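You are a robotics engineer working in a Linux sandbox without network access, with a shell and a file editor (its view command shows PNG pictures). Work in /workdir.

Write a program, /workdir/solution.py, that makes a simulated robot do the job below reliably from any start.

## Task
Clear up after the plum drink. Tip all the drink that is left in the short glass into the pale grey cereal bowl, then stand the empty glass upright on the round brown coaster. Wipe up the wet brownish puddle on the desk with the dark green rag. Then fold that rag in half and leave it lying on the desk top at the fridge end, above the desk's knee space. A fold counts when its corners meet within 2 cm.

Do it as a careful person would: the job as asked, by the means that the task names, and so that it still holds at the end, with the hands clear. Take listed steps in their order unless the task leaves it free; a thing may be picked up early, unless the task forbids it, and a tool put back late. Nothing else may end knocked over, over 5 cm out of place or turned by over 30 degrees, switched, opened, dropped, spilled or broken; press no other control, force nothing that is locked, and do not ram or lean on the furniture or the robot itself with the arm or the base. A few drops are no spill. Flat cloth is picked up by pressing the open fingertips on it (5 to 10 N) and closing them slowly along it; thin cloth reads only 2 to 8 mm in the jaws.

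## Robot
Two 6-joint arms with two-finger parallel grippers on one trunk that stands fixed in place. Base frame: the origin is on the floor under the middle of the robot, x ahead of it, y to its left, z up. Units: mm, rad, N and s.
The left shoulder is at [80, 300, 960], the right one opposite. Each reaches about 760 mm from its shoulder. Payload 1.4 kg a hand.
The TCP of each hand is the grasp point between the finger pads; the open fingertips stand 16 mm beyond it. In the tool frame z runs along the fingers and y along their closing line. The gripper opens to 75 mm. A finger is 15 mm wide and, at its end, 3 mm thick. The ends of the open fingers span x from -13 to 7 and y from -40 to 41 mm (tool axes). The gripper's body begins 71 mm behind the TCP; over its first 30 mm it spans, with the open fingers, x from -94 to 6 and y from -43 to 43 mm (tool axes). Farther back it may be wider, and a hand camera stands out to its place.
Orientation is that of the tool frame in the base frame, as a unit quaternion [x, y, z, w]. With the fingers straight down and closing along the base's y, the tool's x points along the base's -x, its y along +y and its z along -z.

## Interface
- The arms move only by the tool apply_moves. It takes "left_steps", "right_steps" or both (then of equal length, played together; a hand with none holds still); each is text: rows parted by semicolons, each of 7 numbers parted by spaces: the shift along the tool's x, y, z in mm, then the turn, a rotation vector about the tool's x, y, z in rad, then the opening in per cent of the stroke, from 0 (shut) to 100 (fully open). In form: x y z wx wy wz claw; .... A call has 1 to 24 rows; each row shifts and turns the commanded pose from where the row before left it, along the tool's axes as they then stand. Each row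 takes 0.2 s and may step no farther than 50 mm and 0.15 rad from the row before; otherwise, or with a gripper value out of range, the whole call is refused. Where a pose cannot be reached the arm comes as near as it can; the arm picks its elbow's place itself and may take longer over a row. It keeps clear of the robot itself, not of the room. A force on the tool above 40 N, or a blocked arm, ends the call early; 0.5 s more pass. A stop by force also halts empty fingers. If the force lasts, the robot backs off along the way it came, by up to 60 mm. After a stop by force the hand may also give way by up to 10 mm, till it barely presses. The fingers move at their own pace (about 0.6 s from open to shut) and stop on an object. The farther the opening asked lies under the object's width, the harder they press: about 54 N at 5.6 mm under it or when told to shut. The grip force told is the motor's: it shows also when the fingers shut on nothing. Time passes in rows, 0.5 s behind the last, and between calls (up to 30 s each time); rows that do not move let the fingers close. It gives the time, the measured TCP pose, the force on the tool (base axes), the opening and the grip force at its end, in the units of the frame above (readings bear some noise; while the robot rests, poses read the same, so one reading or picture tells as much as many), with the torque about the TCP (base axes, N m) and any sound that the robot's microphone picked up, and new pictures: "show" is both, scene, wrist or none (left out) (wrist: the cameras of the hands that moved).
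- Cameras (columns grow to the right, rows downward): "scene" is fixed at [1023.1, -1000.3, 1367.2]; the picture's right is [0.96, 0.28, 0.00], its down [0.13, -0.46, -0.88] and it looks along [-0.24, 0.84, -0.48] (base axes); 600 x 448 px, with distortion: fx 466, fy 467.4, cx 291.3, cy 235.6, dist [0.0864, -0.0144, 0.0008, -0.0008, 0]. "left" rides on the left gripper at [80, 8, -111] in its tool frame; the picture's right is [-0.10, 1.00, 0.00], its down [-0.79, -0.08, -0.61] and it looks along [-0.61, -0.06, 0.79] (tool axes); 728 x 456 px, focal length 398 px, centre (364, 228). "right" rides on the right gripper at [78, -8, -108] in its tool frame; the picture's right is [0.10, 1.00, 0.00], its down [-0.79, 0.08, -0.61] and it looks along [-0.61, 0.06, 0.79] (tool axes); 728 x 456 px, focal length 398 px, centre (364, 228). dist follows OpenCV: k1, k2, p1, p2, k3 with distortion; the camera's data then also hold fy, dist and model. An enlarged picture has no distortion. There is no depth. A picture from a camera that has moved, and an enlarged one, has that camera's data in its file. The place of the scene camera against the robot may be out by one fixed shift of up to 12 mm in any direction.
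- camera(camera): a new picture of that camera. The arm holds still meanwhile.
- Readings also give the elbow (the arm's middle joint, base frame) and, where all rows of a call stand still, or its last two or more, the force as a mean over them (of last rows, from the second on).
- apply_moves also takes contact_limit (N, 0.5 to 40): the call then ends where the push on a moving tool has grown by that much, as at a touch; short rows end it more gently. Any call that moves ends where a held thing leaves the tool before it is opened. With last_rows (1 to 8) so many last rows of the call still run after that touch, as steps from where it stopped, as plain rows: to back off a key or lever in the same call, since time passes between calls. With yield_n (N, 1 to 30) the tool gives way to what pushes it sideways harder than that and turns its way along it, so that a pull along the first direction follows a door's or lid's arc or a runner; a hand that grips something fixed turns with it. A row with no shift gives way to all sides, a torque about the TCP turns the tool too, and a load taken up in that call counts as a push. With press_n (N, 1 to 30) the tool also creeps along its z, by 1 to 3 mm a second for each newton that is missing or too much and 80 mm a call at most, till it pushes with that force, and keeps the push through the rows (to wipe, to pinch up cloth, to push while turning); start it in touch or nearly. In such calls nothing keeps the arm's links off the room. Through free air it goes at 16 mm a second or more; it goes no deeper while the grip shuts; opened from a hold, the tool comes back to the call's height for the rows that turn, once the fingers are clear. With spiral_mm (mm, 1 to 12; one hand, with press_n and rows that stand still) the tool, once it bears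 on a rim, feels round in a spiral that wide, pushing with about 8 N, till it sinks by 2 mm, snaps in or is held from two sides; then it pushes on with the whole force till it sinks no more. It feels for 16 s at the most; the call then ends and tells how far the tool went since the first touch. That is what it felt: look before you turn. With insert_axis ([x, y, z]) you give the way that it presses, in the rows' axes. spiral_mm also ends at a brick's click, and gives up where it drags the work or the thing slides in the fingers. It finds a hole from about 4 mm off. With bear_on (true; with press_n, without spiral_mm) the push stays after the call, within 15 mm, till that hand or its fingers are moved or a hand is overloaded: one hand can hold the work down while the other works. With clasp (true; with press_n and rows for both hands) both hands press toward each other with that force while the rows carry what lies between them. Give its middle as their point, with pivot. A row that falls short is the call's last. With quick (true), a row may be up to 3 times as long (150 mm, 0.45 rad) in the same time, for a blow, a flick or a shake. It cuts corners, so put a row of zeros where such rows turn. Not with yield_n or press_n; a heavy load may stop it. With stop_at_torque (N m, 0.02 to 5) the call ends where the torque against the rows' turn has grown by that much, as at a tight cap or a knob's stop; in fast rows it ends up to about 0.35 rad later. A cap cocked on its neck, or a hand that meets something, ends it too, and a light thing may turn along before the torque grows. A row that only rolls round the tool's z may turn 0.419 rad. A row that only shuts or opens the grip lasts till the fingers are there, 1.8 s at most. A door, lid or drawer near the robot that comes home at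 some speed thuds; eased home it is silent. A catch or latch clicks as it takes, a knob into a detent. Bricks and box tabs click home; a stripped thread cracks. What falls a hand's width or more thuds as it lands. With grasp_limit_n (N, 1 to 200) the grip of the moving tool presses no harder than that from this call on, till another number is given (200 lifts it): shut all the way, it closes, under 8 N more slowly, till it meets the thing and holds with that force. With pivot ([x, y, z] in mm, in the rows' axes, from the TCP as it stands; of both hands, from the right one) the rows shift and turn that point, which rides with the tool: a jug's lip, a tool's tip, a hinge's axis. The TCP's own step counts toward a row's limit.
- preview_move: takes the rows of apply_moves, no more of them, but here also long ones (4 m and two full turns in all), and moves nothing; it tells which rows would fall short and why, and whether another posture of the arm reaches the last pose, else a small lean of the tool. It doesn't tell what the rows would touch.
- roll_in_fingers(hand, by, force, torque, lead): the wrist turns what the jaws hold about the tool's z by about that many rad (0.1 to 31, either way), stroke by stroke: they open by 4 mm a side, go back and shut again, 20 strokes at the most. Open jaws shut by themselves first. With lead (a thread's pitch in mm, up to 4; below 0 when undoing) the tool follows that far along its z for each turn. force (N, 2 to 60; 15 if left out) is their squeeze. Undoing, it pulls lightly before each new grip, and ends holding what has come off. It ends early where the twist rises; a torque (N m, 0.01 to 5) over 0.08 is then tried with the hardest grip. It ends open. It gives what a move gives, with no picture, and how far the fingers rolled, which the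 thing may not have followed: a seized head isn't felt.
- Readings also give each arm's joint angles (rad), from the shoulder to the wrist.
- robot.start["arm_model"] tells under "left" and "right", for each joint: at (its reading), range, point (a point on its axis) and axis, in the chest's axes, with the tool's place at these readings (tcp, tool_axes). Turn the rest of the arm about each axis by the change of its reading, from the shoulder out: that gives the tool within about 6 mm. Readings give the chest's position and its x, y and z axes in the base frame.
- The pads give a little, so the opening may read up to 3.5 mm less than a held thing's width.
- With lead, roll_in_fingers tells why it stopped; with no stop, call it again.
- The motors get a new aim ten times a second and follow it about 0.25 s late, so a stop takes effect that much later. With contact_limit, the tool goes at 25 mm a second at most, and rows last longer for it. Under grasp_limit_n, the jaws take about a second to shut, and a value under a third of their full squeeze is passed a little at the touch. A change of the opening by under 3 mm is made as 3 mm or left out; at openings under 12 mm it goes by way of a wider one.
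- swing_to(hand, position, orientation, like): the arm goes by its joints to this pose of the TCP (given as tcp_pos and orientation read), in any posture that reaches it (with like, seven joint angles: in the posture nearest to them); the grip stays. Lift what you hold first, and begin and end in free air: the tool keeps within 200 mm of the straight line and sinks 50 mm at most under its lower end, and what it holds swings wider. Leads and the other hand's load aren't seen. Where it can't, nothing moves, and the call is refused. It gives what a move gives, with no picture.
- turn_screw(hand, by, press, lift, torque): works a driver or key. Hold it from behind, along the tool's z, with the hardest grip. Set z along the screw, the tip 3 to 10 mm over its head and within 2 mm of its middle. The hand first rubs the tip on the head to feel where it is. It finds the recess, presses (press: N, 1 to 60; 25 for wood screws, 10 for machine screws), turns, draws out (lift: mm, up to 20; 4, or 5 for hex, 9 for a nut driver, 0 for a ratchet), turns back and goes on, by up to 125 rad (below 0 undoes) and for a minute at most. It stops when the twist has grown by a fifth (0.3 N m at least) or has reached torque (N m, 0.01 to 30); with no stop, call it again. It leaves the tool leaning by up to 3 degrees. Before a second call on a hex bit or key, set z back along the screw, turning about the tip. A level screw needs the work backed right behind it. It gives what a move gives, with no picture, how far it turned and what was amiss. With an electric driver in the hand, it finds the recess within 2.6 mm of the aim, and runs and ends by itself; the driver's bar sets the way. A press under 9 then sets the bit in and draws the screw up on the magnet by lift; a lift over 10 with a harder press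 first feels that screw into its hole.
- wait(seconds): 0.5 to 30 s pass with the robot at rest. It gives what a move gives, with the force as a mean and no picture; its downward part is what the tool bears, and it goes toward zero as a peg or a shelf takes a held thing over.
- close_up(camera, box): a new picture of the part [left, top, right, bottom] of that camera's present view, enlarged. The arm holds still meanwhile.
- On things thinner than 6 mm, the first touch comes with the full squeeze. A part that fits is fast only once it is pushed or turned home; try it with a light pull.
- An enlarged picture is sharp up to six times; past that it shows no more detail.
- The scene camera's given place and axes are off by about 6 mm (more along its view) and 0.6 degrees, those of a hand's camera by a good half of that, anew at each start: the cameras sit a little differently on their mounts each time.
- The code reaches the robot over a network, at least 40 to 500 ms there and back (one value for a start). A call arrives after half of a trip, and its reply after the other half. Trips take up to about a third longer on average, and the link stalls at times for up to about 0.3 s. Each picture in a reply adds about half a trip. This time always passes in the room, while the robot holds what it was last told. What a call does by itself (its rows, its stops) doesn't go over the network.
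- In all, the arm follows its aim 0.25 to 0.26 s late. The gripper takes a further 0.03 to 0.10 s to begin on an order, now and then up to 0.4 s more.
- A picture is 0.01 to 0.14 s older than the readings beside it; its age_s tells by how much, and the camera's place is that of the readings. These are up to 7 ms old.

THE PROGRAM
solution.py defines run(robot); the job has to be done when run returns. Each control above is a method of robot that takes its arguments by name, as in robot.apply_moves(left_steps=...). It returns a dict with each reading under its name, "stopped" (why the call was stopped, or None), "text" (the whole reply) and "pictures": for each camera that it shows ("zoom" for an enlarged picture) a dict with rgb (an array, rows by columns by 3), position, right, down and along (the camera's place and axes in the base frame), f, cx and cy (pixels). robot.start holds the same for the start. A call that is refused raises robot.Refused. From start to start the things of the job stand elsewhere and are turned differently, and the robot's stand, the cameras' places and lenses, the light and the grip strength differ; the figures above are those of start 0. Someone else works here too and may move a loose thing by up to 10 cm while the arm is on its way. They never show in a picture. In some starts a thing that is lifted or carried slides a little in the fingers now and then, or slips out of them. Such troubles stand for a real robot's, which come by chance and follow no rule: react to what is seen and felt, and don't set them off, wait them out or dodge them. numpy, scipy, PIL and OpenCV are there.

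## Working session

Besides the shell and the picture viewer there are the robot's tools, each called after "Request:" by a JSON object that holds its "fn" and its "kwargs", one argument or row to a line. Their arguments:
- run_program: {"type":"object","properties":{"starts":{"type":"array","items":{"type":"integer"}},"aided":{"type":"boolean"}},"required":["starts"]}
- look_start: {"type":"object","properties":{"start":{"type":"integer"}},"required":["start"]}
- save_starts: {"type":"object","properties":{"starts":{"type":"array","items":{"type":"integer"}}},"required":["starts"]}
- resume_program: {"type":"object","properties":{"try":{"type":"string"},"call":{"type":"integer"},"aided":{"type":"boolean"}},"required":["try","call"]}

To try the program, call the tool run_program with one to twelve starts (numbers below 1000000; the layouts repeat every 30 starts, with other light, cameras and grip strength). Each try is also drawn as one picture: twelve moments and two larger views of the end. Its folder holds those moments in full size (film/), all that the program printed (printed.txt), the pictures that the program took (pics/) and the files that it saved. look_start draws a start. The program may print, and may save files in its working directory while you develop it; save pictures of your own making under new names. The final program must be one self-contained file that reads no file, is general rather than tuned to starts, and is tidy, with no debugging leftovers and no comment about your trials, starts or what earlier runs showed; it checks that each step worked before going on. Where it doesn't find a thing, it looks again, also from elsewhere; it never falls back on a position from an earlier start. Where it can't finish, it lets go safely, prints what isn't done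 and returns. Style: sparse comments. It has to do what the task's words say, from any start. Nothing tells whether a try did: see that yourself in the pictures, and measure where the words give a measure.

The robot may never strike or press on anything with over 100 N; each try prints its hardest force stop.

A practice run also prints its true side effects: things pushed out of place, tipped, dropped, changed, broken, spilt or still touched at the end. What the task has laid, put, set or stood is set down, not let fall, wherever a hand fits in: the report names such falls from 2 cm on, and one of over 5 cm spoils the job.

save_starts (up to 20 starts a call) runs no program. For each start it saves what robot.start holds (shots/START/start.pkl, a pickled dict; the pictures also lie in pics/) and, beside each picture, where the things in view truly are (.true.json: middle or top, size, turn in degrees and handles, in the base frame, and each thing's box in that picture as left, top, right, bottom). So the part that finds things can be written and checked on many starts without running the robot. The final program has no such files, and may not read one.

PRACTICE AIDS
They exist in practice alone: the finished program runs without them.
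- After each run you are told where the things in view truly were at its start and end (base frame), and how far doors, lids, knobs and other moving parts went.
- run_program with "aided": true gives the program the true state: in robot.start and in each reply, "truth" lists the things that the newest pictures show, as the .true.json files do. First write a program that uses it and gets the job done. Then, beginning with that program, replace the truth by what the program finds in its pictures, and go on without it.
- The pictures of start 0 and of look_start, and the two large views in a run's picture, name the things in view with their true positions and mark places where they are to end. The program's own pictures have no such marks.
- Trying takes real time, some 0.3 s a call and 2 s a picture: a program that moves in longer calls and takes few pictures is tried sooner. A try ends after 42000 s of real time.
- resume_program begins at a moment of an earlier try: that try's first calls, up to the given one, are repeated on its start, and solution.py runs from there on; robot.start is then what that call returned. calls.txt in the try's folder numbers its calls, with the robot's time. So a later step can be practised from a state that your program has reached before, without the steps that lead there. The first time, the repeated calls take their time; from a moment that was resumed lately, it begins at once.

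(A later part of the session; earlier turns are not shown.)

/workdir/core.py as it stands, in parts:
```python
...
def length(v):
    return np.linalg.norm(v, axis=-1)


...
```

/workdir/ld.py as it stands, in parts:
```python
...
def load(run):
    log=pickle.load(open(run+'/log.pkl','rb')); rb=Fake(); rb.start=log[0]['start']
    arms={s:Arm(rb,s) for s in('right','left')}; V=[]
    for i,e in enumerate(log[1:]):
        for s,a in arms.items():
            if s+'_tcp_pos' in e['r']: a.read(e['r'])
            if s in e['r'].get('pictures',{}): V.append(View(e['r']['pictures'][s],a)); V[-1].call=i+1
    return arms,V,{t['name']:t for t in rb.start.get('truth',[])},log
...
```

```bash
cd /workdir; for n in 0 2 3 7 10 13; do echo "== $n"; grep -E "STOP|REACH|SOUND|way_to|scoop|lay|turn_over|disparity|Trace|Error|offset|wet" runs/020_start$n/notes.txt | cut -c1-250; done; cat > t47.py <<'E'
from ld import *
np.set_printoptions(precision=0)
def moved(run,name='cereal bowl'):
    log=pickle.load(open(run+'/log.pkl','rb')); last=None; out=[]
    for i,e in enumerate(log[1:],1):
        for t in e['r'].get('truth') or []:
            if t['name']==name:
                c=np.array(t['centre'])
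                if last is not None and length(c-last)>1.5: out.append((i,(c-last)[:2].astype(int).tolist()))
                last=c
    return out
if __name__=='__main__':
  for r in sys.argv[1:]: print(r,'bowl',moved(r),'coaster',moved(r,'coaster'))
E
python3 t47.py runs/020*
```

```text
== 0
offset [ 7.1 -6.6  0. ]
[52 t92] way_to_pour  -> (85,10,120) open 69.0 trim [ 7.4  2.6 26.6] mouth [-25.7  -0.5 -10.4] foot [ 685.1 -277.3  889.7] full True true [ 688.1 -278.6  924. ] tilt 2
[89 t170] wet  -> array(25, 3) 
[114 t220] disparity  -> [ 2.3 -7.4  0. ] 
[122 t234] scoop  -> True own [[475, 222, 783], [488, 193, 790], [629, 198, 792], [651, 213, 784]] gaps 33 28 open 0.52 top 799.0 | r [489.2 186.8 790.6] o4.6 | l [629.3 202.2 786.5] o4.3
[124 t246] lay  -> None own [[463, 208, 783], [492, -85, 808], [626, -76, 811], [642, 213, 784]] gaps 295 291 open 0.92 top 819.0 | r [490.  -91.8 804.8] o4.6 | l [627.1 -76.1 807.9] o4.2
[129 t260] lay  -> None own [[462, 210, 783], [481, 216, 796], [634, 210, 795], [641, 211, 783]] gaps 24 14 open 0.5 top 802.0 | r [477.6 211.8 797.3] o4.4 | l [636.5 217.9 789.5] o4.2
[131 t263] turn_over  -> None own [[466, 211, 783], [480, 228, 783], [651, 222, 786], [642, 212, 783]] gaps 22 14 open 0.52 top 800.0
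== 2
offset [7.9 3.1 0. ]
[50 t82] way_to_pour  -> (85,0,114) open 67.6 trim [ 5.3  0.6 27.1] mouth [-29.8   0.   -9.3] foot [ 685.1 -210.6  891.5] full True true [ 684.9 -208.9  924. ] tilt 2
[86 t154] wet  -> [] 
[121 t216] disparity  -> [ 2.7 -0.2  0. ] 
[129 t229] scoop  -> True own [[481, 222, 783], [495, 192, 791], [638, 192, 793], [657, 204, 784]] gaps 34 24 open 0.52 top 799.0 | r [496.9 191.2 793.7] o4.6 | l [639.6 191.9 789.7] o4.6
[130 t235] lay  -> None own [[478, 219, 783], [488, 52, 899], [632, 52, 904], [656, 205, 784]] gaps 204 196 open 0.53 top 907.0 | r [489.4  49.1 899.7] o4.6 | l [634.1  51.1 901.7] o4.6
[134 t243] lay  -> None own [[478, 226, 783], [485, 212, 794], [637, 203, 797], [656, 207, 784]] gaps 19 23 open 0.51 top 803.0 | r [483.4 214.8 798. ] o4.6 | l [639.  205.3 793.8] o4.6
[136 t247] turn_over  -> None own [[481, 227, 783], [481, 227, 790], [656, 211, 791], [656, 208, 783]] gaps 7 9 open 0.52 top 795.0
== 3
offset [ 4.3 -4.4  0. ]
[37 t69] way_to_pour  -> (90,30,120) open 67.7 trim [ 9.5  1.8 34.9] mouth [-30.7   0.5 -11.6] foot [ 692.5 -299.7  894.5] full True true [ 693.3 -300.4  928. ] tilt 1
[76 t155] wet  -> [] 
[100 t206] disparity  -> [ 2.2 -2.8  0. ] 
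[108 t222] scoop  -> True own [[480, 226, 783], [487, 201, 790], [639, 197, 792], [656, 208, 784]] gaps 27 22 open 0.52 top 796.0 | r [493.6 192.7 792.3] o4.2 | l [638.9 194.7 786.1] o4.2
[110 t233] lay  -> None own [[472, 219, 783], [476, -74, 812], [622, -79, 810], [651, 209, 784]] gaps 294 291 open 0.93 top 824.0 | r [476.9 -84.3 811.3] o3.8 | l [620.6 -82.7 805.8] o4.2
[115 t247] lay  -> None own [[470, 222, 783], [484, 222, 789], [642, 209, 800], [649, 211, 784]] gaps 15 18 open 0.51 top 803.0 | r [483.5 217.4 795.6] o3.6 | l [642.6 209.1 793.8] o4.2
[117 t251] turn_over  -> None own [[471, 223, 783], [488, 233, 786], [662, 215, 791], [650, 211, 783]] gaps 20 15 open 0.52 top 798.0
== 7
offset [-8.2 -6.   0. ]
[42 t76] way_to_pour  -> (70,0,112) open 67.9 trim [10.4  1.8 30.8] mouth [-28.5   0.   -4.5] foot [ 634.4 -299.7  899.9] full True true [ 633.8 -299.   932. ] tilt 0
[80 t161] wet  -> [] 
[103 t208] disparity  -> [ 2.5 -6.4  0. ] 
[111 t223] scoop  -> False own [[476, 227, 783], [490, 197, 789], [635, 203, 791], [651, 216, 784]] gaps 34 22 open 0.52 top 798.0 | r [494.4 193.1 791.2] o4.9 | l [633.1 205.8 788. ] o4.2
[113 t227] turn_over  -> None own [[470, 222, 783], [484, 198, 789], [648, 215, 790], [648, 218, 783]] gaps 28 8 open 0.52 top 798.0
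== 10
offset [-9.5 -9.1  0. ]
== 13
offset [-16.6   0.2   0. ]
[41 t65] way_to_pour  -> (80,0,112) open 67.6 trim [11.2 -0.7 35.8] mouth [-25.1   0.5  -1.6] foot [ 703.2 -282.5  894.5] full True true [ 701.4 -281.8  928. ] tilt 1
[78 t139] wet  -> [] 
  REACH 99 left h row 11 (row 11: the arm can't take that pose from this posture; short by 11.0 mm and 0.07 rad)
  REACH 100 left h row 1 (row 1: the arm can't take that pose from this posture; short by 17.0 mm and 0.087 rad)
[104 t183] disparity  -> [ 2.9 -8.5  0. ] 
[112 t198] scoop  -> True own [[525, 221, 783], [538, 191, 789], [675, 192, 788], [688, 205, 784]] gaps 33 19 open 0.51 top 799.0 | r [540.3 183.9 790. ] o3.7 | l [670.9 196.2 788.1] o4.4
[114 t207] lay  -> None own [[668, 76, 783], [530, -34, 856], [666, -30, 867], [674, -19, 850]] gaps 191 22 open 0.34 top 877.0 | r [530.3 -42.3 855.4] o3.6 | l [665.  -28.6 868.8] o4.3
[119 t218] lay  -> None own [[665, 147, 783], [531, 212, 795], [676, 202, 790], [688, 214, 784]] gaps 149 18 open 0.47 top 806.0 | r [528.9 209.  797. ] o3.6 | l [673.5 209.4 791.8] o4.3
[121 t222] turn_over  -> None own [[668, 145, 783], [538, 229, 783], [705, 216, 790], [706, 217, 783]] gaps 155 7 open 0.48 top 807.0
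  STOP 122 stopped in row 4 (left hand): the force on the tool passed its limit at 40 N (the readings are from after the stop); the commanded pose is now the measured one
runs/020_start0 bowl [(58, [9, -2])] coaster []
runs/020_start10 bowl [] coaster []
runs/020_start13 bowl [(47, [2, -2])] coaster []
runs/020_start2 bowl [(55, [25, 0])] coaster []
runs/020_start3 bowl [(44, [11, 1])] coaster []
runs/020_start7 bowl [(48, [0, -2])] coaster [(62, [-5, 0])]
```

```bash
cd /workdir && ls && cat build.sh && wc -l src/* && cat solution.py && cat devrun.py
```

```text
__pycache__
build.sh
cal
core.py
core_f.py
counter
crop.py
dev.py
devrun.py
exp.py
kin.py
ld.py
mont.py
pics
runs
shots
show.py
solution.py
src
start0
t1.py
t10.py
t11.py
t12.py
t13.py
t14.py
t15.py
t16.py
t17.py
t18.py
t18b.py
t19.py
t2.py
t20.py
t21.py
t22.py
t23.py
t24.py
t25.py
t26.py
t3.py
t30.py
t31.py
t32.py
t33.py
t34.py
t35.py
t36.py
t37.py
t38.py
t39.py
t4.py
t40.py
t41.py
t42.py
t43.py
t44.py
t45.py
t46.py
t47.py
t5.py
t6.py
t7.py
t8.py
t9.py
tab.py
v
vis.py
#!/bin/sh
cd /workdir; cat src/*.py > core.py
   70 src/a_base.py
  165 src/b_arm.py
  217 src/c_view.py
   72 src/d_calib.py
   71 src/e_rag.py
  461 src/f_job.py
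 1056 total
import sys; sys.path.insert(0,'/workdir')
import devrun, core, numpy as np
def run(robot):
    def tops(self,rag):
        self.edge_view(rag)
        c=np.array(devrun.SPY.truth['green rag']['own_corners'])
        return rag.corners[:2]+(c[[1,2]]-c[[0,3]])*[1,1,0]
    core.Cloth.top_corners=tops
    devrun.go(robot)
"""development wrapper: logs calls, method results and the truth"""
import pickle, functools, traceback, time as _t
import core
from core import *
np.set_printoptions(suppress=True,linewidth=220,precision=1)
def note(*a):
    with open('notes.txt','a') as f: print(*a,file=f)
class Spy:
    def __init__(s,robot):
        s.r=robot; s.start=robot.start; s.Refused=robot.Refused; s.log=[dict(start=robot.start)]; s.last=robot.start
        s.truth={t['name']:t for t in robot.start.get('truth') or []}
    def __getattr__(s,n):
        def f(**kw):
            r=getattr(s.r,n)(**kw); s.log.append(dict(call=n,kw=kw,r=r))
            if 'time' in r: s.last=r
            s.truth.update({t['name']:t for t in r.get('truth') or []})
            if r['stopped']: note('  STOP',len(s.log)-1,r['stopped'][:170])
            for k in r:
                if 'out of reach' in k: note('  REACH',len(s.log)-1,k[:6],r[k][:140])
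                if 'sound' in k or 'hear' in k or 'micro' in k: note('  SOUND',len(s.log)-1,k,r[k])
            return r
        return f
    def save(s): pickle.dump(s.log,open('log.pkl','wb'))
SPY=None
OFF=np.zeros(3)
NAMES={'glass':'short glass','bowl':'cereal bowl','coaster':'coaster','rag':'green rag'}
def true(kind):
    t=SPY.truth.get(NAMES[kind]); return None if t is None else np.array(t['centre'])+OFF
def short(x):
    if isinstance(x,Rag): return f'Rag{(x.corners-OFF)[:,:2].round().astype(int).tolist()} turn {x.turn:.0f} w {x.width:.0f} d {x.depth:.0f}'
    if isinstance(x,Arm): return x.side
    if isinstance(x,View): return x.arm.side+'view'
    if isinstance(x,np.ndarray): return str(x).replace('\n','') if x.size<13 else f'array{x.shape}'
    if isinstance(x,(list,tuple)): return '('+','.join(map(short,x))+')' if len(x)<4 else f'list{len(x)}'
    if isinstance(x,float): return f'{x:.1f}'
    return str(x)[:60] if not hasattr(x,'desk') and not isinstance(x,Desk) else ''
def own():
    t=SPY.truth.get('green rag')
    if not t: return ''
    c=np.array(t['own_corners']); return f"own {c.astype(int).tolist()} gaps {length(c[0]-c[1]):.0f} {length(c[2]-c[3]):.0f} open {t['lies_open']} top {t['top_z']}"
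def trace(owner,name,extra=None):
    if not hasattr(owner,name): return
    f=getattr(owner,name)
    @functools.wraps(f)
    def g(*a,**k):
        r=f(*a,**k); note(f'[{len(SPY.log)-1} t{SPY.last["time"]:.0f}]',name,' '.join(short(x) for x in a if isinstance(x,(str,Arm,View))),'->',short(r),extra(r,*a) if extra else ''); return r
    setattr(owner,name,g)
def hand(a): return f'p {a.pose[0]} open {a.opening} F {a.force}'
def watch():
    cal=core.calibrate
    def calibrate(views):
        r=cal(views); SPY.log[0]['errors']={a.side:a.errors for a in views}; note('places',{k:(v[:2].round().tolist()) for k,v in r.items()})
        d=[r[k]-true(k) for k in('bowl','coaster','glass') if k in r and true(k) is not None]
        if d: OFF[:2]=np.mean(d,0)[:2]; note('offset',OFF)
        trace(core,'find_place',lambda r,v,kind,*a:f'score {getattr(v,"score",0):.2f} true {true(kind)}'); return r
    core.calibrate=calibrate
    trace(core,'desk_edges'); trace(core,'find_empty',lambda r,v,*a:f'score {v.score:.2f} true {true("glass")}'); trace(core,'find_drink',lambda *a:f'true {true("glass")}')
    for n in('take','lift','check_seat','way_to_pour','pour','stand'): trace(Glass,n,lambda r,g,*a:f'open {g.arm.opening} trim {g.arm.trim[0]} mouth {g.mouth} foot {g.foot()} full {g.full} true {true("glass")} tilt {SPY.truth.get("short glass",{}).get("tilt")}')
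    for n in('find','top_corners','turn_over','scoop','mend','lay'): trace(Cloth,n,lambda r,c,*a:own()+''.join(f' | {x.side[0]} {x.pose[0]+x.pose[1]@TIP-OFF} o{x.opening}' for x in(c.right,c.left) if x.opening<10))
    for n in('wet','disparity'): trace(Cloth,n)
def go(robot,main=None):
    global SPY
    SPY=Spy(robot); watch()
    try: (main or core.run)(SPY)
    except Exception: note(traceback.format_exc()); print('CRASH',traceback.format_exc()[-400:])
    finally: SPY.save()
```

```bash
cd /workdir && cat src/a_base.py src/b_arm.py src/c_view.py
```

```text
"""Pour the drink into the bowl, stand the glass on the coaster, wipe the puddle and fold the rag."""
import cv2
import numpy as np
from scipy.optimize import least_squares
from scipy.spatial.transform import Rotation

# Lengths are in mm. The arms are calibrated so that the desk top lies at DESK.
DESK = 780.0
HEIGHTS = {"glass": 72.0, "bowl": 68.8, "coaster": 4.7, "drink": 24.0}
RADII = {"glass": 32.9, "bowl": 74.0, "coaster": 50.2}
LAYER = 6.5
STROKE = 75.0
FINGERTIPS = np.array([[5.0, -40.4, 16.0], [5.0, 40.4, 16.0]])
CAMERA, CAMERA_SLANT = np.array([80.0, 0.0, -110.0]), 37.7
TIP = np.array([6.0, 0.0, 16.0])
UP = np.array([0.0, 0.0, 1.0])


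class Unfinished(Exception):
    pass


class Slipped(Exception):
    pass


def rot(v):
    return Rotation.from_rotvec(v).as_matrix()


def rotvec(R):
    return Rotation.from_matrix(R).as_rotvec()


def orthonormal(M):
    u, _, vt = np.linalg.svd(M)
    return u @ vt


def length(v):
    return np.linalg.norm(v, axis=-1)


def unit(v):
    return v / (length(v)[..., None] + 1e-12)


def level(degrees):
    return np.array([np.cos(np.radians(degrees)), np.sin(np.radians(degrees)), 0.0])


def bearing(v):
    return np.degrees(np.arctan2(v[1], v[0]))


def at(point, height):
    return np.array([point[0], point[1], DESK + height])


def aim(heading, pitch, roll=0.0):
    """Tool axes for fingers that point along heading and pitch below the level, in degrees."""
    z = level(heading) * np.cos(np.radians(pitch)) - UP * np.sin(np.radians(pitch))
    y = level(heading + 90)
    return np.c_[np.cross(y, z), y, z] @ rot(UP * np.radians(roll))


def circle(radius, n):
    t = np.arange(n) * 2 * np.pi / n
    return radius * np.c_[np.cos(t), np.sin(t), np.zeros(n)]


class Arm:
    """One arm. Its poses are true ones: the readings corrected by the calibration in self.errors."""

    # joint offsets, base shift, camera shift and camera turn
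    SPREAD = np.r_[np.radians([0.4, 0.3, 0.4, 3, 3, 3]), 10, 10, 10, 3.5, 3.5, 6, np.radians([0.35] * 3)]

    def __init__(self, robot, side):
        self.robot, self.side = robot, side
        start = robot.start
        model = start["arm_model"][side]
        chest, origin = np.array(start["chest axes"]).T, np.array(start["chest position"])
        self.joints = [i for i, axis in enumerate(model["axis"]) if any(axis)]
        self.zero = np.array(model["at"])[self.joints]
        self.limits = np.array(model["range"])[self.joints].T
        self.points = np.array(model["point"])[self.joints] @ chest.T + origin
        self.axes = unit(np.array(model["axis"])[self.joints] @ chest.T)
        self.tcp = chest @ model["tcp"] + origin
        self.tool = orthonormal(chest @ np.array(model["tool_axes"]).T)
        self.shoulder = at(self.points[0], 0)
        self.errors = np.zeros(15)
        self.read(start)
        self.sent = self.raw
        self.relax()
        self.claw = min(self.opening, STROKE)

    def relax(self):
        """Drop the trim: the shift and turn that are added to each command to make up for friction and load."""
        self.trim = np.zeros(3), np.eye(3)

    def read(self, reply):
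        def value(name):
            return np.array(reply[f"{self.side}_{name}"], float)
        self.raw = value("tcp_pos"), Rotation.from_quat(value("orientation")).as_matrix()
        self.q = value("joint angles")[self.joints]
        self.opening, self.force = float(value("opening")), value("contact_force")

    def forward(self, q):
        R, t, points, axes = np.eye(3), np.zeros(3), [], []
        for point, axis, turn in zip(self.points, self.axes, rot(self.axes * (q - self.zero)[:, None])):
            points.append(R @ point + t)
            axes.append(R @ axis)
            t, R = t + R @ (point - turn @ point), R @ turn
        return R @ self.tcp + t, R @ self.tool, np.array(points), np.array(axes)

    def solve(self, p, R, q=None, margin=0.03):
        """Joint readings for a true pose, and how far they fall short of it."""
        q = (self.q if q is None else q).copy()
        for _ in range(40):
            here, turned, points, axes = self.forward(q + self.errors[:6])
            miss = np.r_[p - self.errors[6:9] - here, 200 * rotvec(R @ turned.T)]
            J = np.vstack([np.cross(axes, here - points).T, 200 * axes.T])
            step = np.linalg.solve(J.T @ J + 30 * np.eye(6), J.T @ miss)
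            last, q = q, np.clip(q + step / max(1, np.abs(step).max() / 0.4),
                                 self.limits[0] + margin, self.limits[1] - margin)
            if np.abs(q - last).max() < 1e-4:
                break
        return q, length(miss)

    def reaches(self, poses):
        q = self.q
        for p, R, *_ in poses:
            q, short = self.solve(p, R, q)
            if short > 2 or q[2] < 0.42:
                return False
        return True

    def correction(self, q, errors=None):
        """The turn and shift that take a pose as read to the true one."""
        errors = self.errors if errors is None else errors
        read, true = self.forward(q), self.forward(q + errors[:6])
        turn = true[1] @ read[1].T
        return turn, true[0] + errors[6:9] - turn @ read[0]

    def true(self, raw):
        turn, shift = self.correction(self.q)
        return turn @ raw[0] + shift, turn @ raw[1]

    @property
    def pose(self):
        return self.true(self.raw)

    @property
    def target(self):
        p, R = self.true(self.sent)
        return p - self.trim[0], self.trim[1].T @ R

    def commands(self, poses):
        """The commands (p, R, opening) for true poses (p, R) or (p, R, opening), after the last one sent."""
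        commands, q = [(*self.sent, self.claw)], self.q
        for p, R, *opening in poses:
            p, R = p + self.trim[0], self.trim[1] @ R
            q = self.solve(p, R, q)[0]
            turn, shift = self.correction(q)
            commands.append((turn.T @ (p - shift), turn.T @ R, opening[0] if opening else commands[-1][2]))
        return commands

    def vantage(self, spot, distance, height, below=12):
        """The nearest pose in reach from which the camera sees the spot, so many degrees below its middle."""
        heading = bearing(spot - self.shoulder)
        for distance in range(distance, distance + 400, 20):
            R = aim(heading, min(np.degrees(np.arctan2(height, distance)) + CAMERA_SLANT - below, 88))
            p = at(spot - distance * level(heading), height) - R @ CAMERA
            if self.reaches([(p, R), (p + 25 * level(heading), R)]):
                break
        return p, R

    def look(self):
        return View(self.robot.camera(camera=self.side)["pictures"][self.side], self)


def play(paths, step, turn, rest):
    """Take one or both arms along their paths, in step with each other. Gives the reason for a stop, or None."""
    legs = max(map(len, paths.values()))
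    commands = {arm: arm.commands(path) for arm, path in paths.items()}
    commands = {arm: way + way[-1:] * (legs + 1 - len(way)) for arm, way in commands.items()}
    rows = {arm: [] for arm in paths}
    for k in range(legs):
        moves = {arm: (way[k + 1][0] - way[k][0], rotvec(way[k][1].T @ way[k + 1][1])) for arm, way in commands.items()}
        n = int(max(max(length(shift) / step, length(spin) / turn) for shift, spin in moves.values())) + 1
        for arm, (shift, spin) in moves.items():
            (p, R, claw), last = commands[arm][k], commands[arm][k + 1][2]
            for claw in np.linspace(claw, last, n + 1)[1:]:
                row, p, R = np.r_[R.T @ shift, spin] / n, p + shift / n, R @ rot(spin / n)
                rows[arm].append((row, p, R, claw))
    for arm, way in commands.items():
        rows[arm] += [(np.zeros(6), *way[-1])] * rest
    for first in range(0, len(rows[arm]), 24):
        parts = {arm: rows[arm][first:first + 24] for arm in paths}
        reply = arm.robot.apply_moves(**{
            f"{arm.side}_steps": ";".join(" ".join(f"{x:.4f}" for x in (*row, np.clip(100 * claw / STROKE, 0, 100))) for row, _, _, claw in part)
            for arm, part in parts.items()})
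        stopped = reply["stopped"] or next((key for key in reply if "out of reach" in key), None)
        for arm, part in parts.items():
            arm.read(reply)
            arm.sent, arm.claw = arm.raw if stopped else part[-1][1:3], part[-1][3]
        if stopped:
            return stopped
    return None


def move(paths, step=30.0, turn=0.12, rest=0):
    """Play the paths. Where a pose was out of reach, go on to their ends."""
    for paths in (paths, {arm: path[-1:] for arm, path in paths.items()}):
        stopped = play(paths, step, turn, rest)
        if not stopped:
            break
        if "left the tool" in stopped:
            raise Slipped
        if "force" in stopped:
            raise Unfinished(f"an arm met something: {stopped}")


def settle(goals, within=1.5, tries=3):
    """Trim the commands till the hands are at their goals."""
    for _ in range(tries):
        off = [arm for arm, (p, R, *_) in goals.items()
               if length(p - arm.pose[0]) > within or length(rotvec(R @ arm.pose[1].T)) > 0.012 * within]
        if not off:
            break
        for arm in off:
            (p, R, *_), (here, axes) = goals[arm], arm.pose
            aimed, turned = arm.true(arm.sent)
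            arm.trim = np.clip(aimed - here, -45, 45), rot(np.clip(rotvec(turned @ axes.T), -0.15, 0.15))
        move({arm: [goals[arm]] for arm in off}, step=10, rest=1)

class View:
    """A hand camera's picture, with colours relative to those of the desk top."""

    def __init__(self, picture, arm):
        self.arm, self.q, self.raw, self.opening = arm, arm.q, arm.raw, arm.opening
        self.told = (np.array(picture["position"], float),
                     orthonormal(np.c_[picture["right"], picture["down"], picture["along"]]))
        self.f, self.centre = picture["f"], np.array([picture["cx"], picture["cy"]]) - 0.5
        self.rgb = cv2.GaussianBlur(picture["rgb"].astype(np.float32), (0, 0), 0.7) + 1
        self.place()
        self.survey()

    def place(self, errors=None):
        errors = self.arm.errors if errors is None else errors
        turn, shift = self.arm.correction(self.q, errors)
        axes = turn @ self.told[1]
        self.origin, self.axes = turn @ self.told[0] + shift + axes @ errors[9:12], axes @ rot(errors[12:])
        self.tool = turn @ self.raw[0] + shift, turn @ self.raw[1]

    def survey(self):
        height, width = self.rgb.shape[:2]
        hand = np.zeros((height, width), np.uint8)
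        for sign in (-1, 1):
            finger = np.array([(6, 0, 17), (6, 4, 17), (-13, 0, 17), (6, 25, -56), (-30, 25, -56), (-55, 0, -60)], float)
            finger[:, 1] = sign * (finger[:, 1] + self.opening / 2)
            cv2.fillConvexPoly(hand, cv2.convexHull(self.tool_px(finger).astype(np.int32)), 1)
        hand[int(self.tool_px(np.array([(6, 0, -56.0)]))[0, 1]) - 12:] = 1
        hand = cv2.dilate(hand, np.ones((5, 5) if self.arm.errors.any() else (31, 31)))
        hand[:3] = hand[:, :3] = hand[:, -3:] = 1
        self.free = 1 - hand.astype(np.float32)
        pixels = np.dstack(np.meshgrid(np.arange(width), np.arange(height)))
        self.ground = self.on(pixels, DESK)
        x, y = self.ground[..., 0], self.ground[..., 1]
        self.near = (self.ray(pixels)[..., 2] < 0) & (np.abs(x - 730) < 350) & (np.abs(y + 80) < 520) & (hand == 0)
        colours = self.rgb[self.near] if self.near.any() else self.rgb.reshape(-1, 3)
        low, high = np.percentile(colours[:, 1], [70, 97])
        relative = self.rgb / np.median(colours[(colours[:, 1] >= low) & (colours[:, 1] <= high)], axis=0)
        self.light = relative[..., 1].copy()
        smooth = cv2.GaussianBlur(relative, (0, 0), 0.8)
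        self.red, self.blue = (2 * (smooth[..., k] - smooth[..., 1]) / (smooth[..., k] + smooth[..., 1]) for k in (0, 2))

    def px(self, points):
        v = (points - self.origin) @ self.axes
        return self.f * v[..., :2] / np.maximum(v[..., 2:], 1) + self.centre

    def tool_px(self, points):
        return self.px(self.tool[0] + points @ self.tool[1].T)

    def ray(self, pixels):
        v = (pixels - self.centre) / self.f
        return np.concatenate([v, np.ones_like(v[..., :1])], axis=-1) @ self.axes.T

    def on(self, pixels, z):
        ray = self.ray(pixels)
        return self.origin + ray * (z - self.origin[2]) / np.minimum(ray[..., 2:], -1e-3)

    def blobs(self, mask, least=40):
        n, labels, stats, _ = cv2.connectedComponentsWithStats((mask & self.near).astype(np.uint8))
        return [labels == k for k in range(1, n) if stats[k, cv2.CC_STAT_AREA] >= least]

    def outline(self, blob, height=0.0):
        """A blob's outline on a level plane, and which of its points are real edges and not cut-offs."""
        contours = cv2.findContours(blob.astype(np.uint8), cv2.RETR_EXTERNAL, cv2.CHAIN_APPROX_NONE)[0]
        pixels = max(contours, key=len)[:, 0]
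        clear = cv2.erode(self.near.astype(np.uint8), np.ones((5, 5)))
        return self.on(pixels, DESK + height), clear[pixels[:, 1], pixels[:, 0]] > 0

    def lines(self):
        grey = cv2.GaussianBlur(self.light, (0, 0), 0.7)
        grey = np.clip(210 * grey, 0, 255).astype(np.uint8)
        found = cv2.createLineSegmentDetector(0, 0.8, 0.6, 1.0).detect(grey)[0]
        ends = np.zeros((0, 2, 2)) if found is None else found.reshape(-1, 2, 2)
        ends = ends[length(ends[:, 0] - ends[:, 1]) > 70]
        return ends[sample(self.free, ends.mean(axis=1, keepdims=True))[:, 0] > 0.5] if len(ends) else ends


def sample(image, pixels):
    return cv2.remap(image, pixels.astype(np.float32), None, cv2.INTER_LINEAR)


def area_and_middle(outline):
    m = cv2.moments(outline[:, :2].astype(np.float32))
    return m["m00"], np.array([m["m10"], m["m01"]]) / max(m["m00"], 1e-6)


def ring_score(view, kind, centres, gap):
    """How well a level ring at each of these centres fits the rim of the glass, bowl or coaster."""
    ring = circle(RADII[kind], 48)
    pixels = view.px(centres[:, None] + ring)
    tangent = unit(np.roll(pixels, -1, axis=1) - np.roll(pixels, 1, axis=1))
    out = gap * np.dstack([-tangent[..., 1], tangent[..., 0]])

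    def step(image):
        return sample(image, pixels - out) - sample(image, pixels + out)
    if kind == "glass":
        sides = np.minimum(sample(view.light, pixels - 1.6 * out), sample(view.light, pixels + 1.6 * out))
        fit = np.tanh((sides - sample(view.light, pixels)) / 0.12)
    elif kind == "bowl":
        far = unit(centres - view.origin)[:, :2] @ ring[:, :2].T > -10
        inside, outside = sample(view.blue, pixels - 1.5 * out), sample(view.blue, pixels + 2 * out)
        pale = (np.maximum(inside, outside * ~far) > 0.025) & (sample(view.red, pixels - 2 * out) > -0.02)
        fit = pale * np.tanh(step(view.red) / 0.06 + np.where(far, step(view.blue) / 0.1, step(view.light) / 0.2))
    else:
        fit = np.tanh(step(view.red) / 0.2) * (sample(view.blue, pixels - 2 * out) < -0.08)
    seen = sample(view.free, pixels) > 0.99
    return (fit * seen).sum(axis=1) / np.maximum(seen.sum(axis=1), 0.7 * len(ring))


def grid(*spans):
    return np.stack(np.meshgrid(*[np.arange(-half, half + step / 2, step) for half, step in spans]), -1).reshape(-1, 3)


def fit_ring(view, kind, guesses):
    """The best centre for a rim among or near these guesses, and its score."""
    scores = np.concatenate([ring_score(view, kind, part, 2.2) for part in np.array_split(guesses, len(guesses) // 8000 + 1)])
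    centre = guesses[scores.argmax()]
    for size, gap in ((1.5, 2.0), (0.6, 1.6), (0.25, 1.4)):
        along = unit(centre - view.origin)
        across = unit(np.cross(along, UP))
        moves = grid((4 * size, size), (4 * size, size), (16 * size, 4 * size)) @ np.array([across, np.cross(along, across), along])
        scores = ring_score(view, kind, centre + moves, gap)
        centre = centre + moves[scores.argmax()]
    return centre, scores.max()


def find_rim(view, kind, near=None, least=0.5):
    """The centre of the rim of the glass, bowl or coaster, or None. It looks ever farther from where it is expected."""
    close, wide = {"glass": (grid((32, 2), (26, 2), (8, 8)), grid((130, 2.5), (130, 2), (0, 1))),
                   "coaster": (grid((45, 3), (45, 3), (0, 1)), grid((130, 4), (130, 4), (0, 1))),
                   "bowl": (grid((30, 3), (30, 3), (0, 1)), grid((140, 5), (140, 5), (0, 1)))}[kind]
    if kind == "bowl":
        searches = [([(700, -120)], grid((180, 5), (280, 5), (0, 1)))]
    else:
        searches = [([outline.mean(axis=0) for outline, _ in brown_patches(view)[kind]], close)]
    if near is not None:
        searches = [([near], close), ([near], wide), *searches]
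    best = None, least
    view.score = 0
    for seeds, moves in searches:
        if seeds and best[1] < 0.6:
            found = fit_ring(view, kind, np.vstack([at(seed, HEIGHTS[kind]) + moves for seed in seeds]))
            view.score = max(view.score, found[1])
            best = max(best, found, key=lambda fit: fit[1] * (fit[0] is None or near is None or 1 - length(at(fit[0], 0) - at(near, 0)) / 600))
    return best[0]


def find_place(view, kind, near=None, least=0.5):
    """Where on the desk the glass, bowl or coaster stands, or None."""
    centre = find_rim(view, kind, near, least)
    if centre is not None and kind != "glass":
        centre = view.on(view.px(centre), DESK + HEIGHTS[kind])
    return None if centre is None else at(centre, 0)


def find_seat(view, mouth, axis, across=4):
    """The middle of the held glass's rim and its axis in the tool's frame, near those expected, or None."""
    dark = cv2.GaussianBlur(view.light, (0, 0), 4) / view.light - 1
    ahead, side = np.cross([0, 1, 0], axis), np.array([0.0, 1.0, 0.0])
    ring, tilt = circle(RADII["glass"], 40), 0.0
    ring = ring[np.abs(ring[:, 1]) < 0.93 * RADII["glass"]] @ np.array([ahead, side, axis])
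    for blur, spans, tilts in ((1.6, ((16, 2), (across, 1), (28, 0.8)), np.arange(-15, 16, 3)), (0.7, ((3, 0.5), (1, 0.5), (1.5, 0.3)), np.arange(-3, 4))):
        image, moves = np.tanh(cv2.GaussianBlur(dark, (0, 0), blur) * blur / 0.03), mouth + grid(*spans) @ np.array([ahead, side, axis])
        tilts = tilt + tilts
        scores = np.array([sample(image, view.tool_px(moves[:, None] + ring @ rot(side * np.radians(tilt)).T)).mean(axis=1) for tilt in tilts])
        k, j = np.unravel_index(scores.argmax(), scores.shape)
        mouth, tilt = moves[j], tilts[k]
    view.score = scores.max()
    return (mouth, rot(side * np.radians(tilt)) @ axis) if scores.max() > 0.4 else None


def brown_patches(view):
    """Outlines of the drink in the glass, of the coaster and of the puddle."""
    patches = {"glass": [], "coaster": [], "puddle": []}
    grain = view.light / cv2.GaussianBlur(view.light, (0, 0), 2.5)
    for blob in view.blobs(view.red > 0.105, least=100):
        core = cv2.erode(blob.astype(np.uint8), np.ones((5, 5))) > 0
        if core.sum() < 20:
            continue
        red, blue, light = (np.median(channel[core]) for channel in (view.red, view.blue, view.light))
        if light < 0.45 and red > 0.22 and blue > -0.85 * red:
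            patches["glass"].append(view.outline(blob, HEIGHTS["drink"]))
        elif red > 0.235 and np.std(grain[core]) > 0.035:
            patches["coaster"].append(view.outline(blob, HEIGHTS["coaster"]))
        elif light > 0.3 and blue < -0.6 * red:
            patches["puddle"].append(view.outline(blob))
    return patches


def find_patch(view, kind):
    """The middle of a brown patch, if all of it is in view."""
    whole = [(*area_and_middle(outline), outline[0, 2]) for outline, real in brown_patches(view)[kind] if real.mean() > 0.97]
    area, middle, z = max(whole, key=lambda found: found[0], default=(0, None, 0))
    return np.r_[middle, z] if area > 1000 else None



def find_drink(view, near, floor=0.0):
    """The glass's place from the width of the drink in it, seen from the side."""
    distance, heading = length(at(near, floor + 26) - view.origin), bearing(near - view.origin)
    size = view.f * 35 / distance
    mask = cv2.morphologyEx(((view.red > 0.12) & (view.free > 0)).astype(np.uint8), cv2.MORPH_CLOSE, np.ones((3, 9)))
    n, labels, stats, middles = cv2.connectedComponentsWithStats(mask)
    bands = [k for k in range(1, n) if stats[k, cv2.CC_STAT_AREA] > 0.15 * size ** 2
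             and length(middles[k] - view.px(at(near, floor + 26))) < 0.6 * size]
    if not bands:
        return None
    rays = view.ray(np.argwhere(labels == max(bands, key=lambda k: stats[k, cv2.CC_STAT_AREA]))[:, ::-1])
    sides = np.arctan2(rays @ level(heading + 90), rays @ level(heading))
    return at(view.origin + 34.2 / np.sin(np.ptp(sides) / 2) * level(heading + np.degrees(sides.min() + sides.max()) / 2), 0)


def find_empty(view, near, floor):
    """The empty glass's place from its rim, seen from the side."""
    p, R = view.tool
    seat = find_seat(view, R.T @ (at(near, HEIGHTS["glass"] + floor) - p), R[2], across=8)
    return None if seat is None else at(p + R @ seat[0], 0)
```

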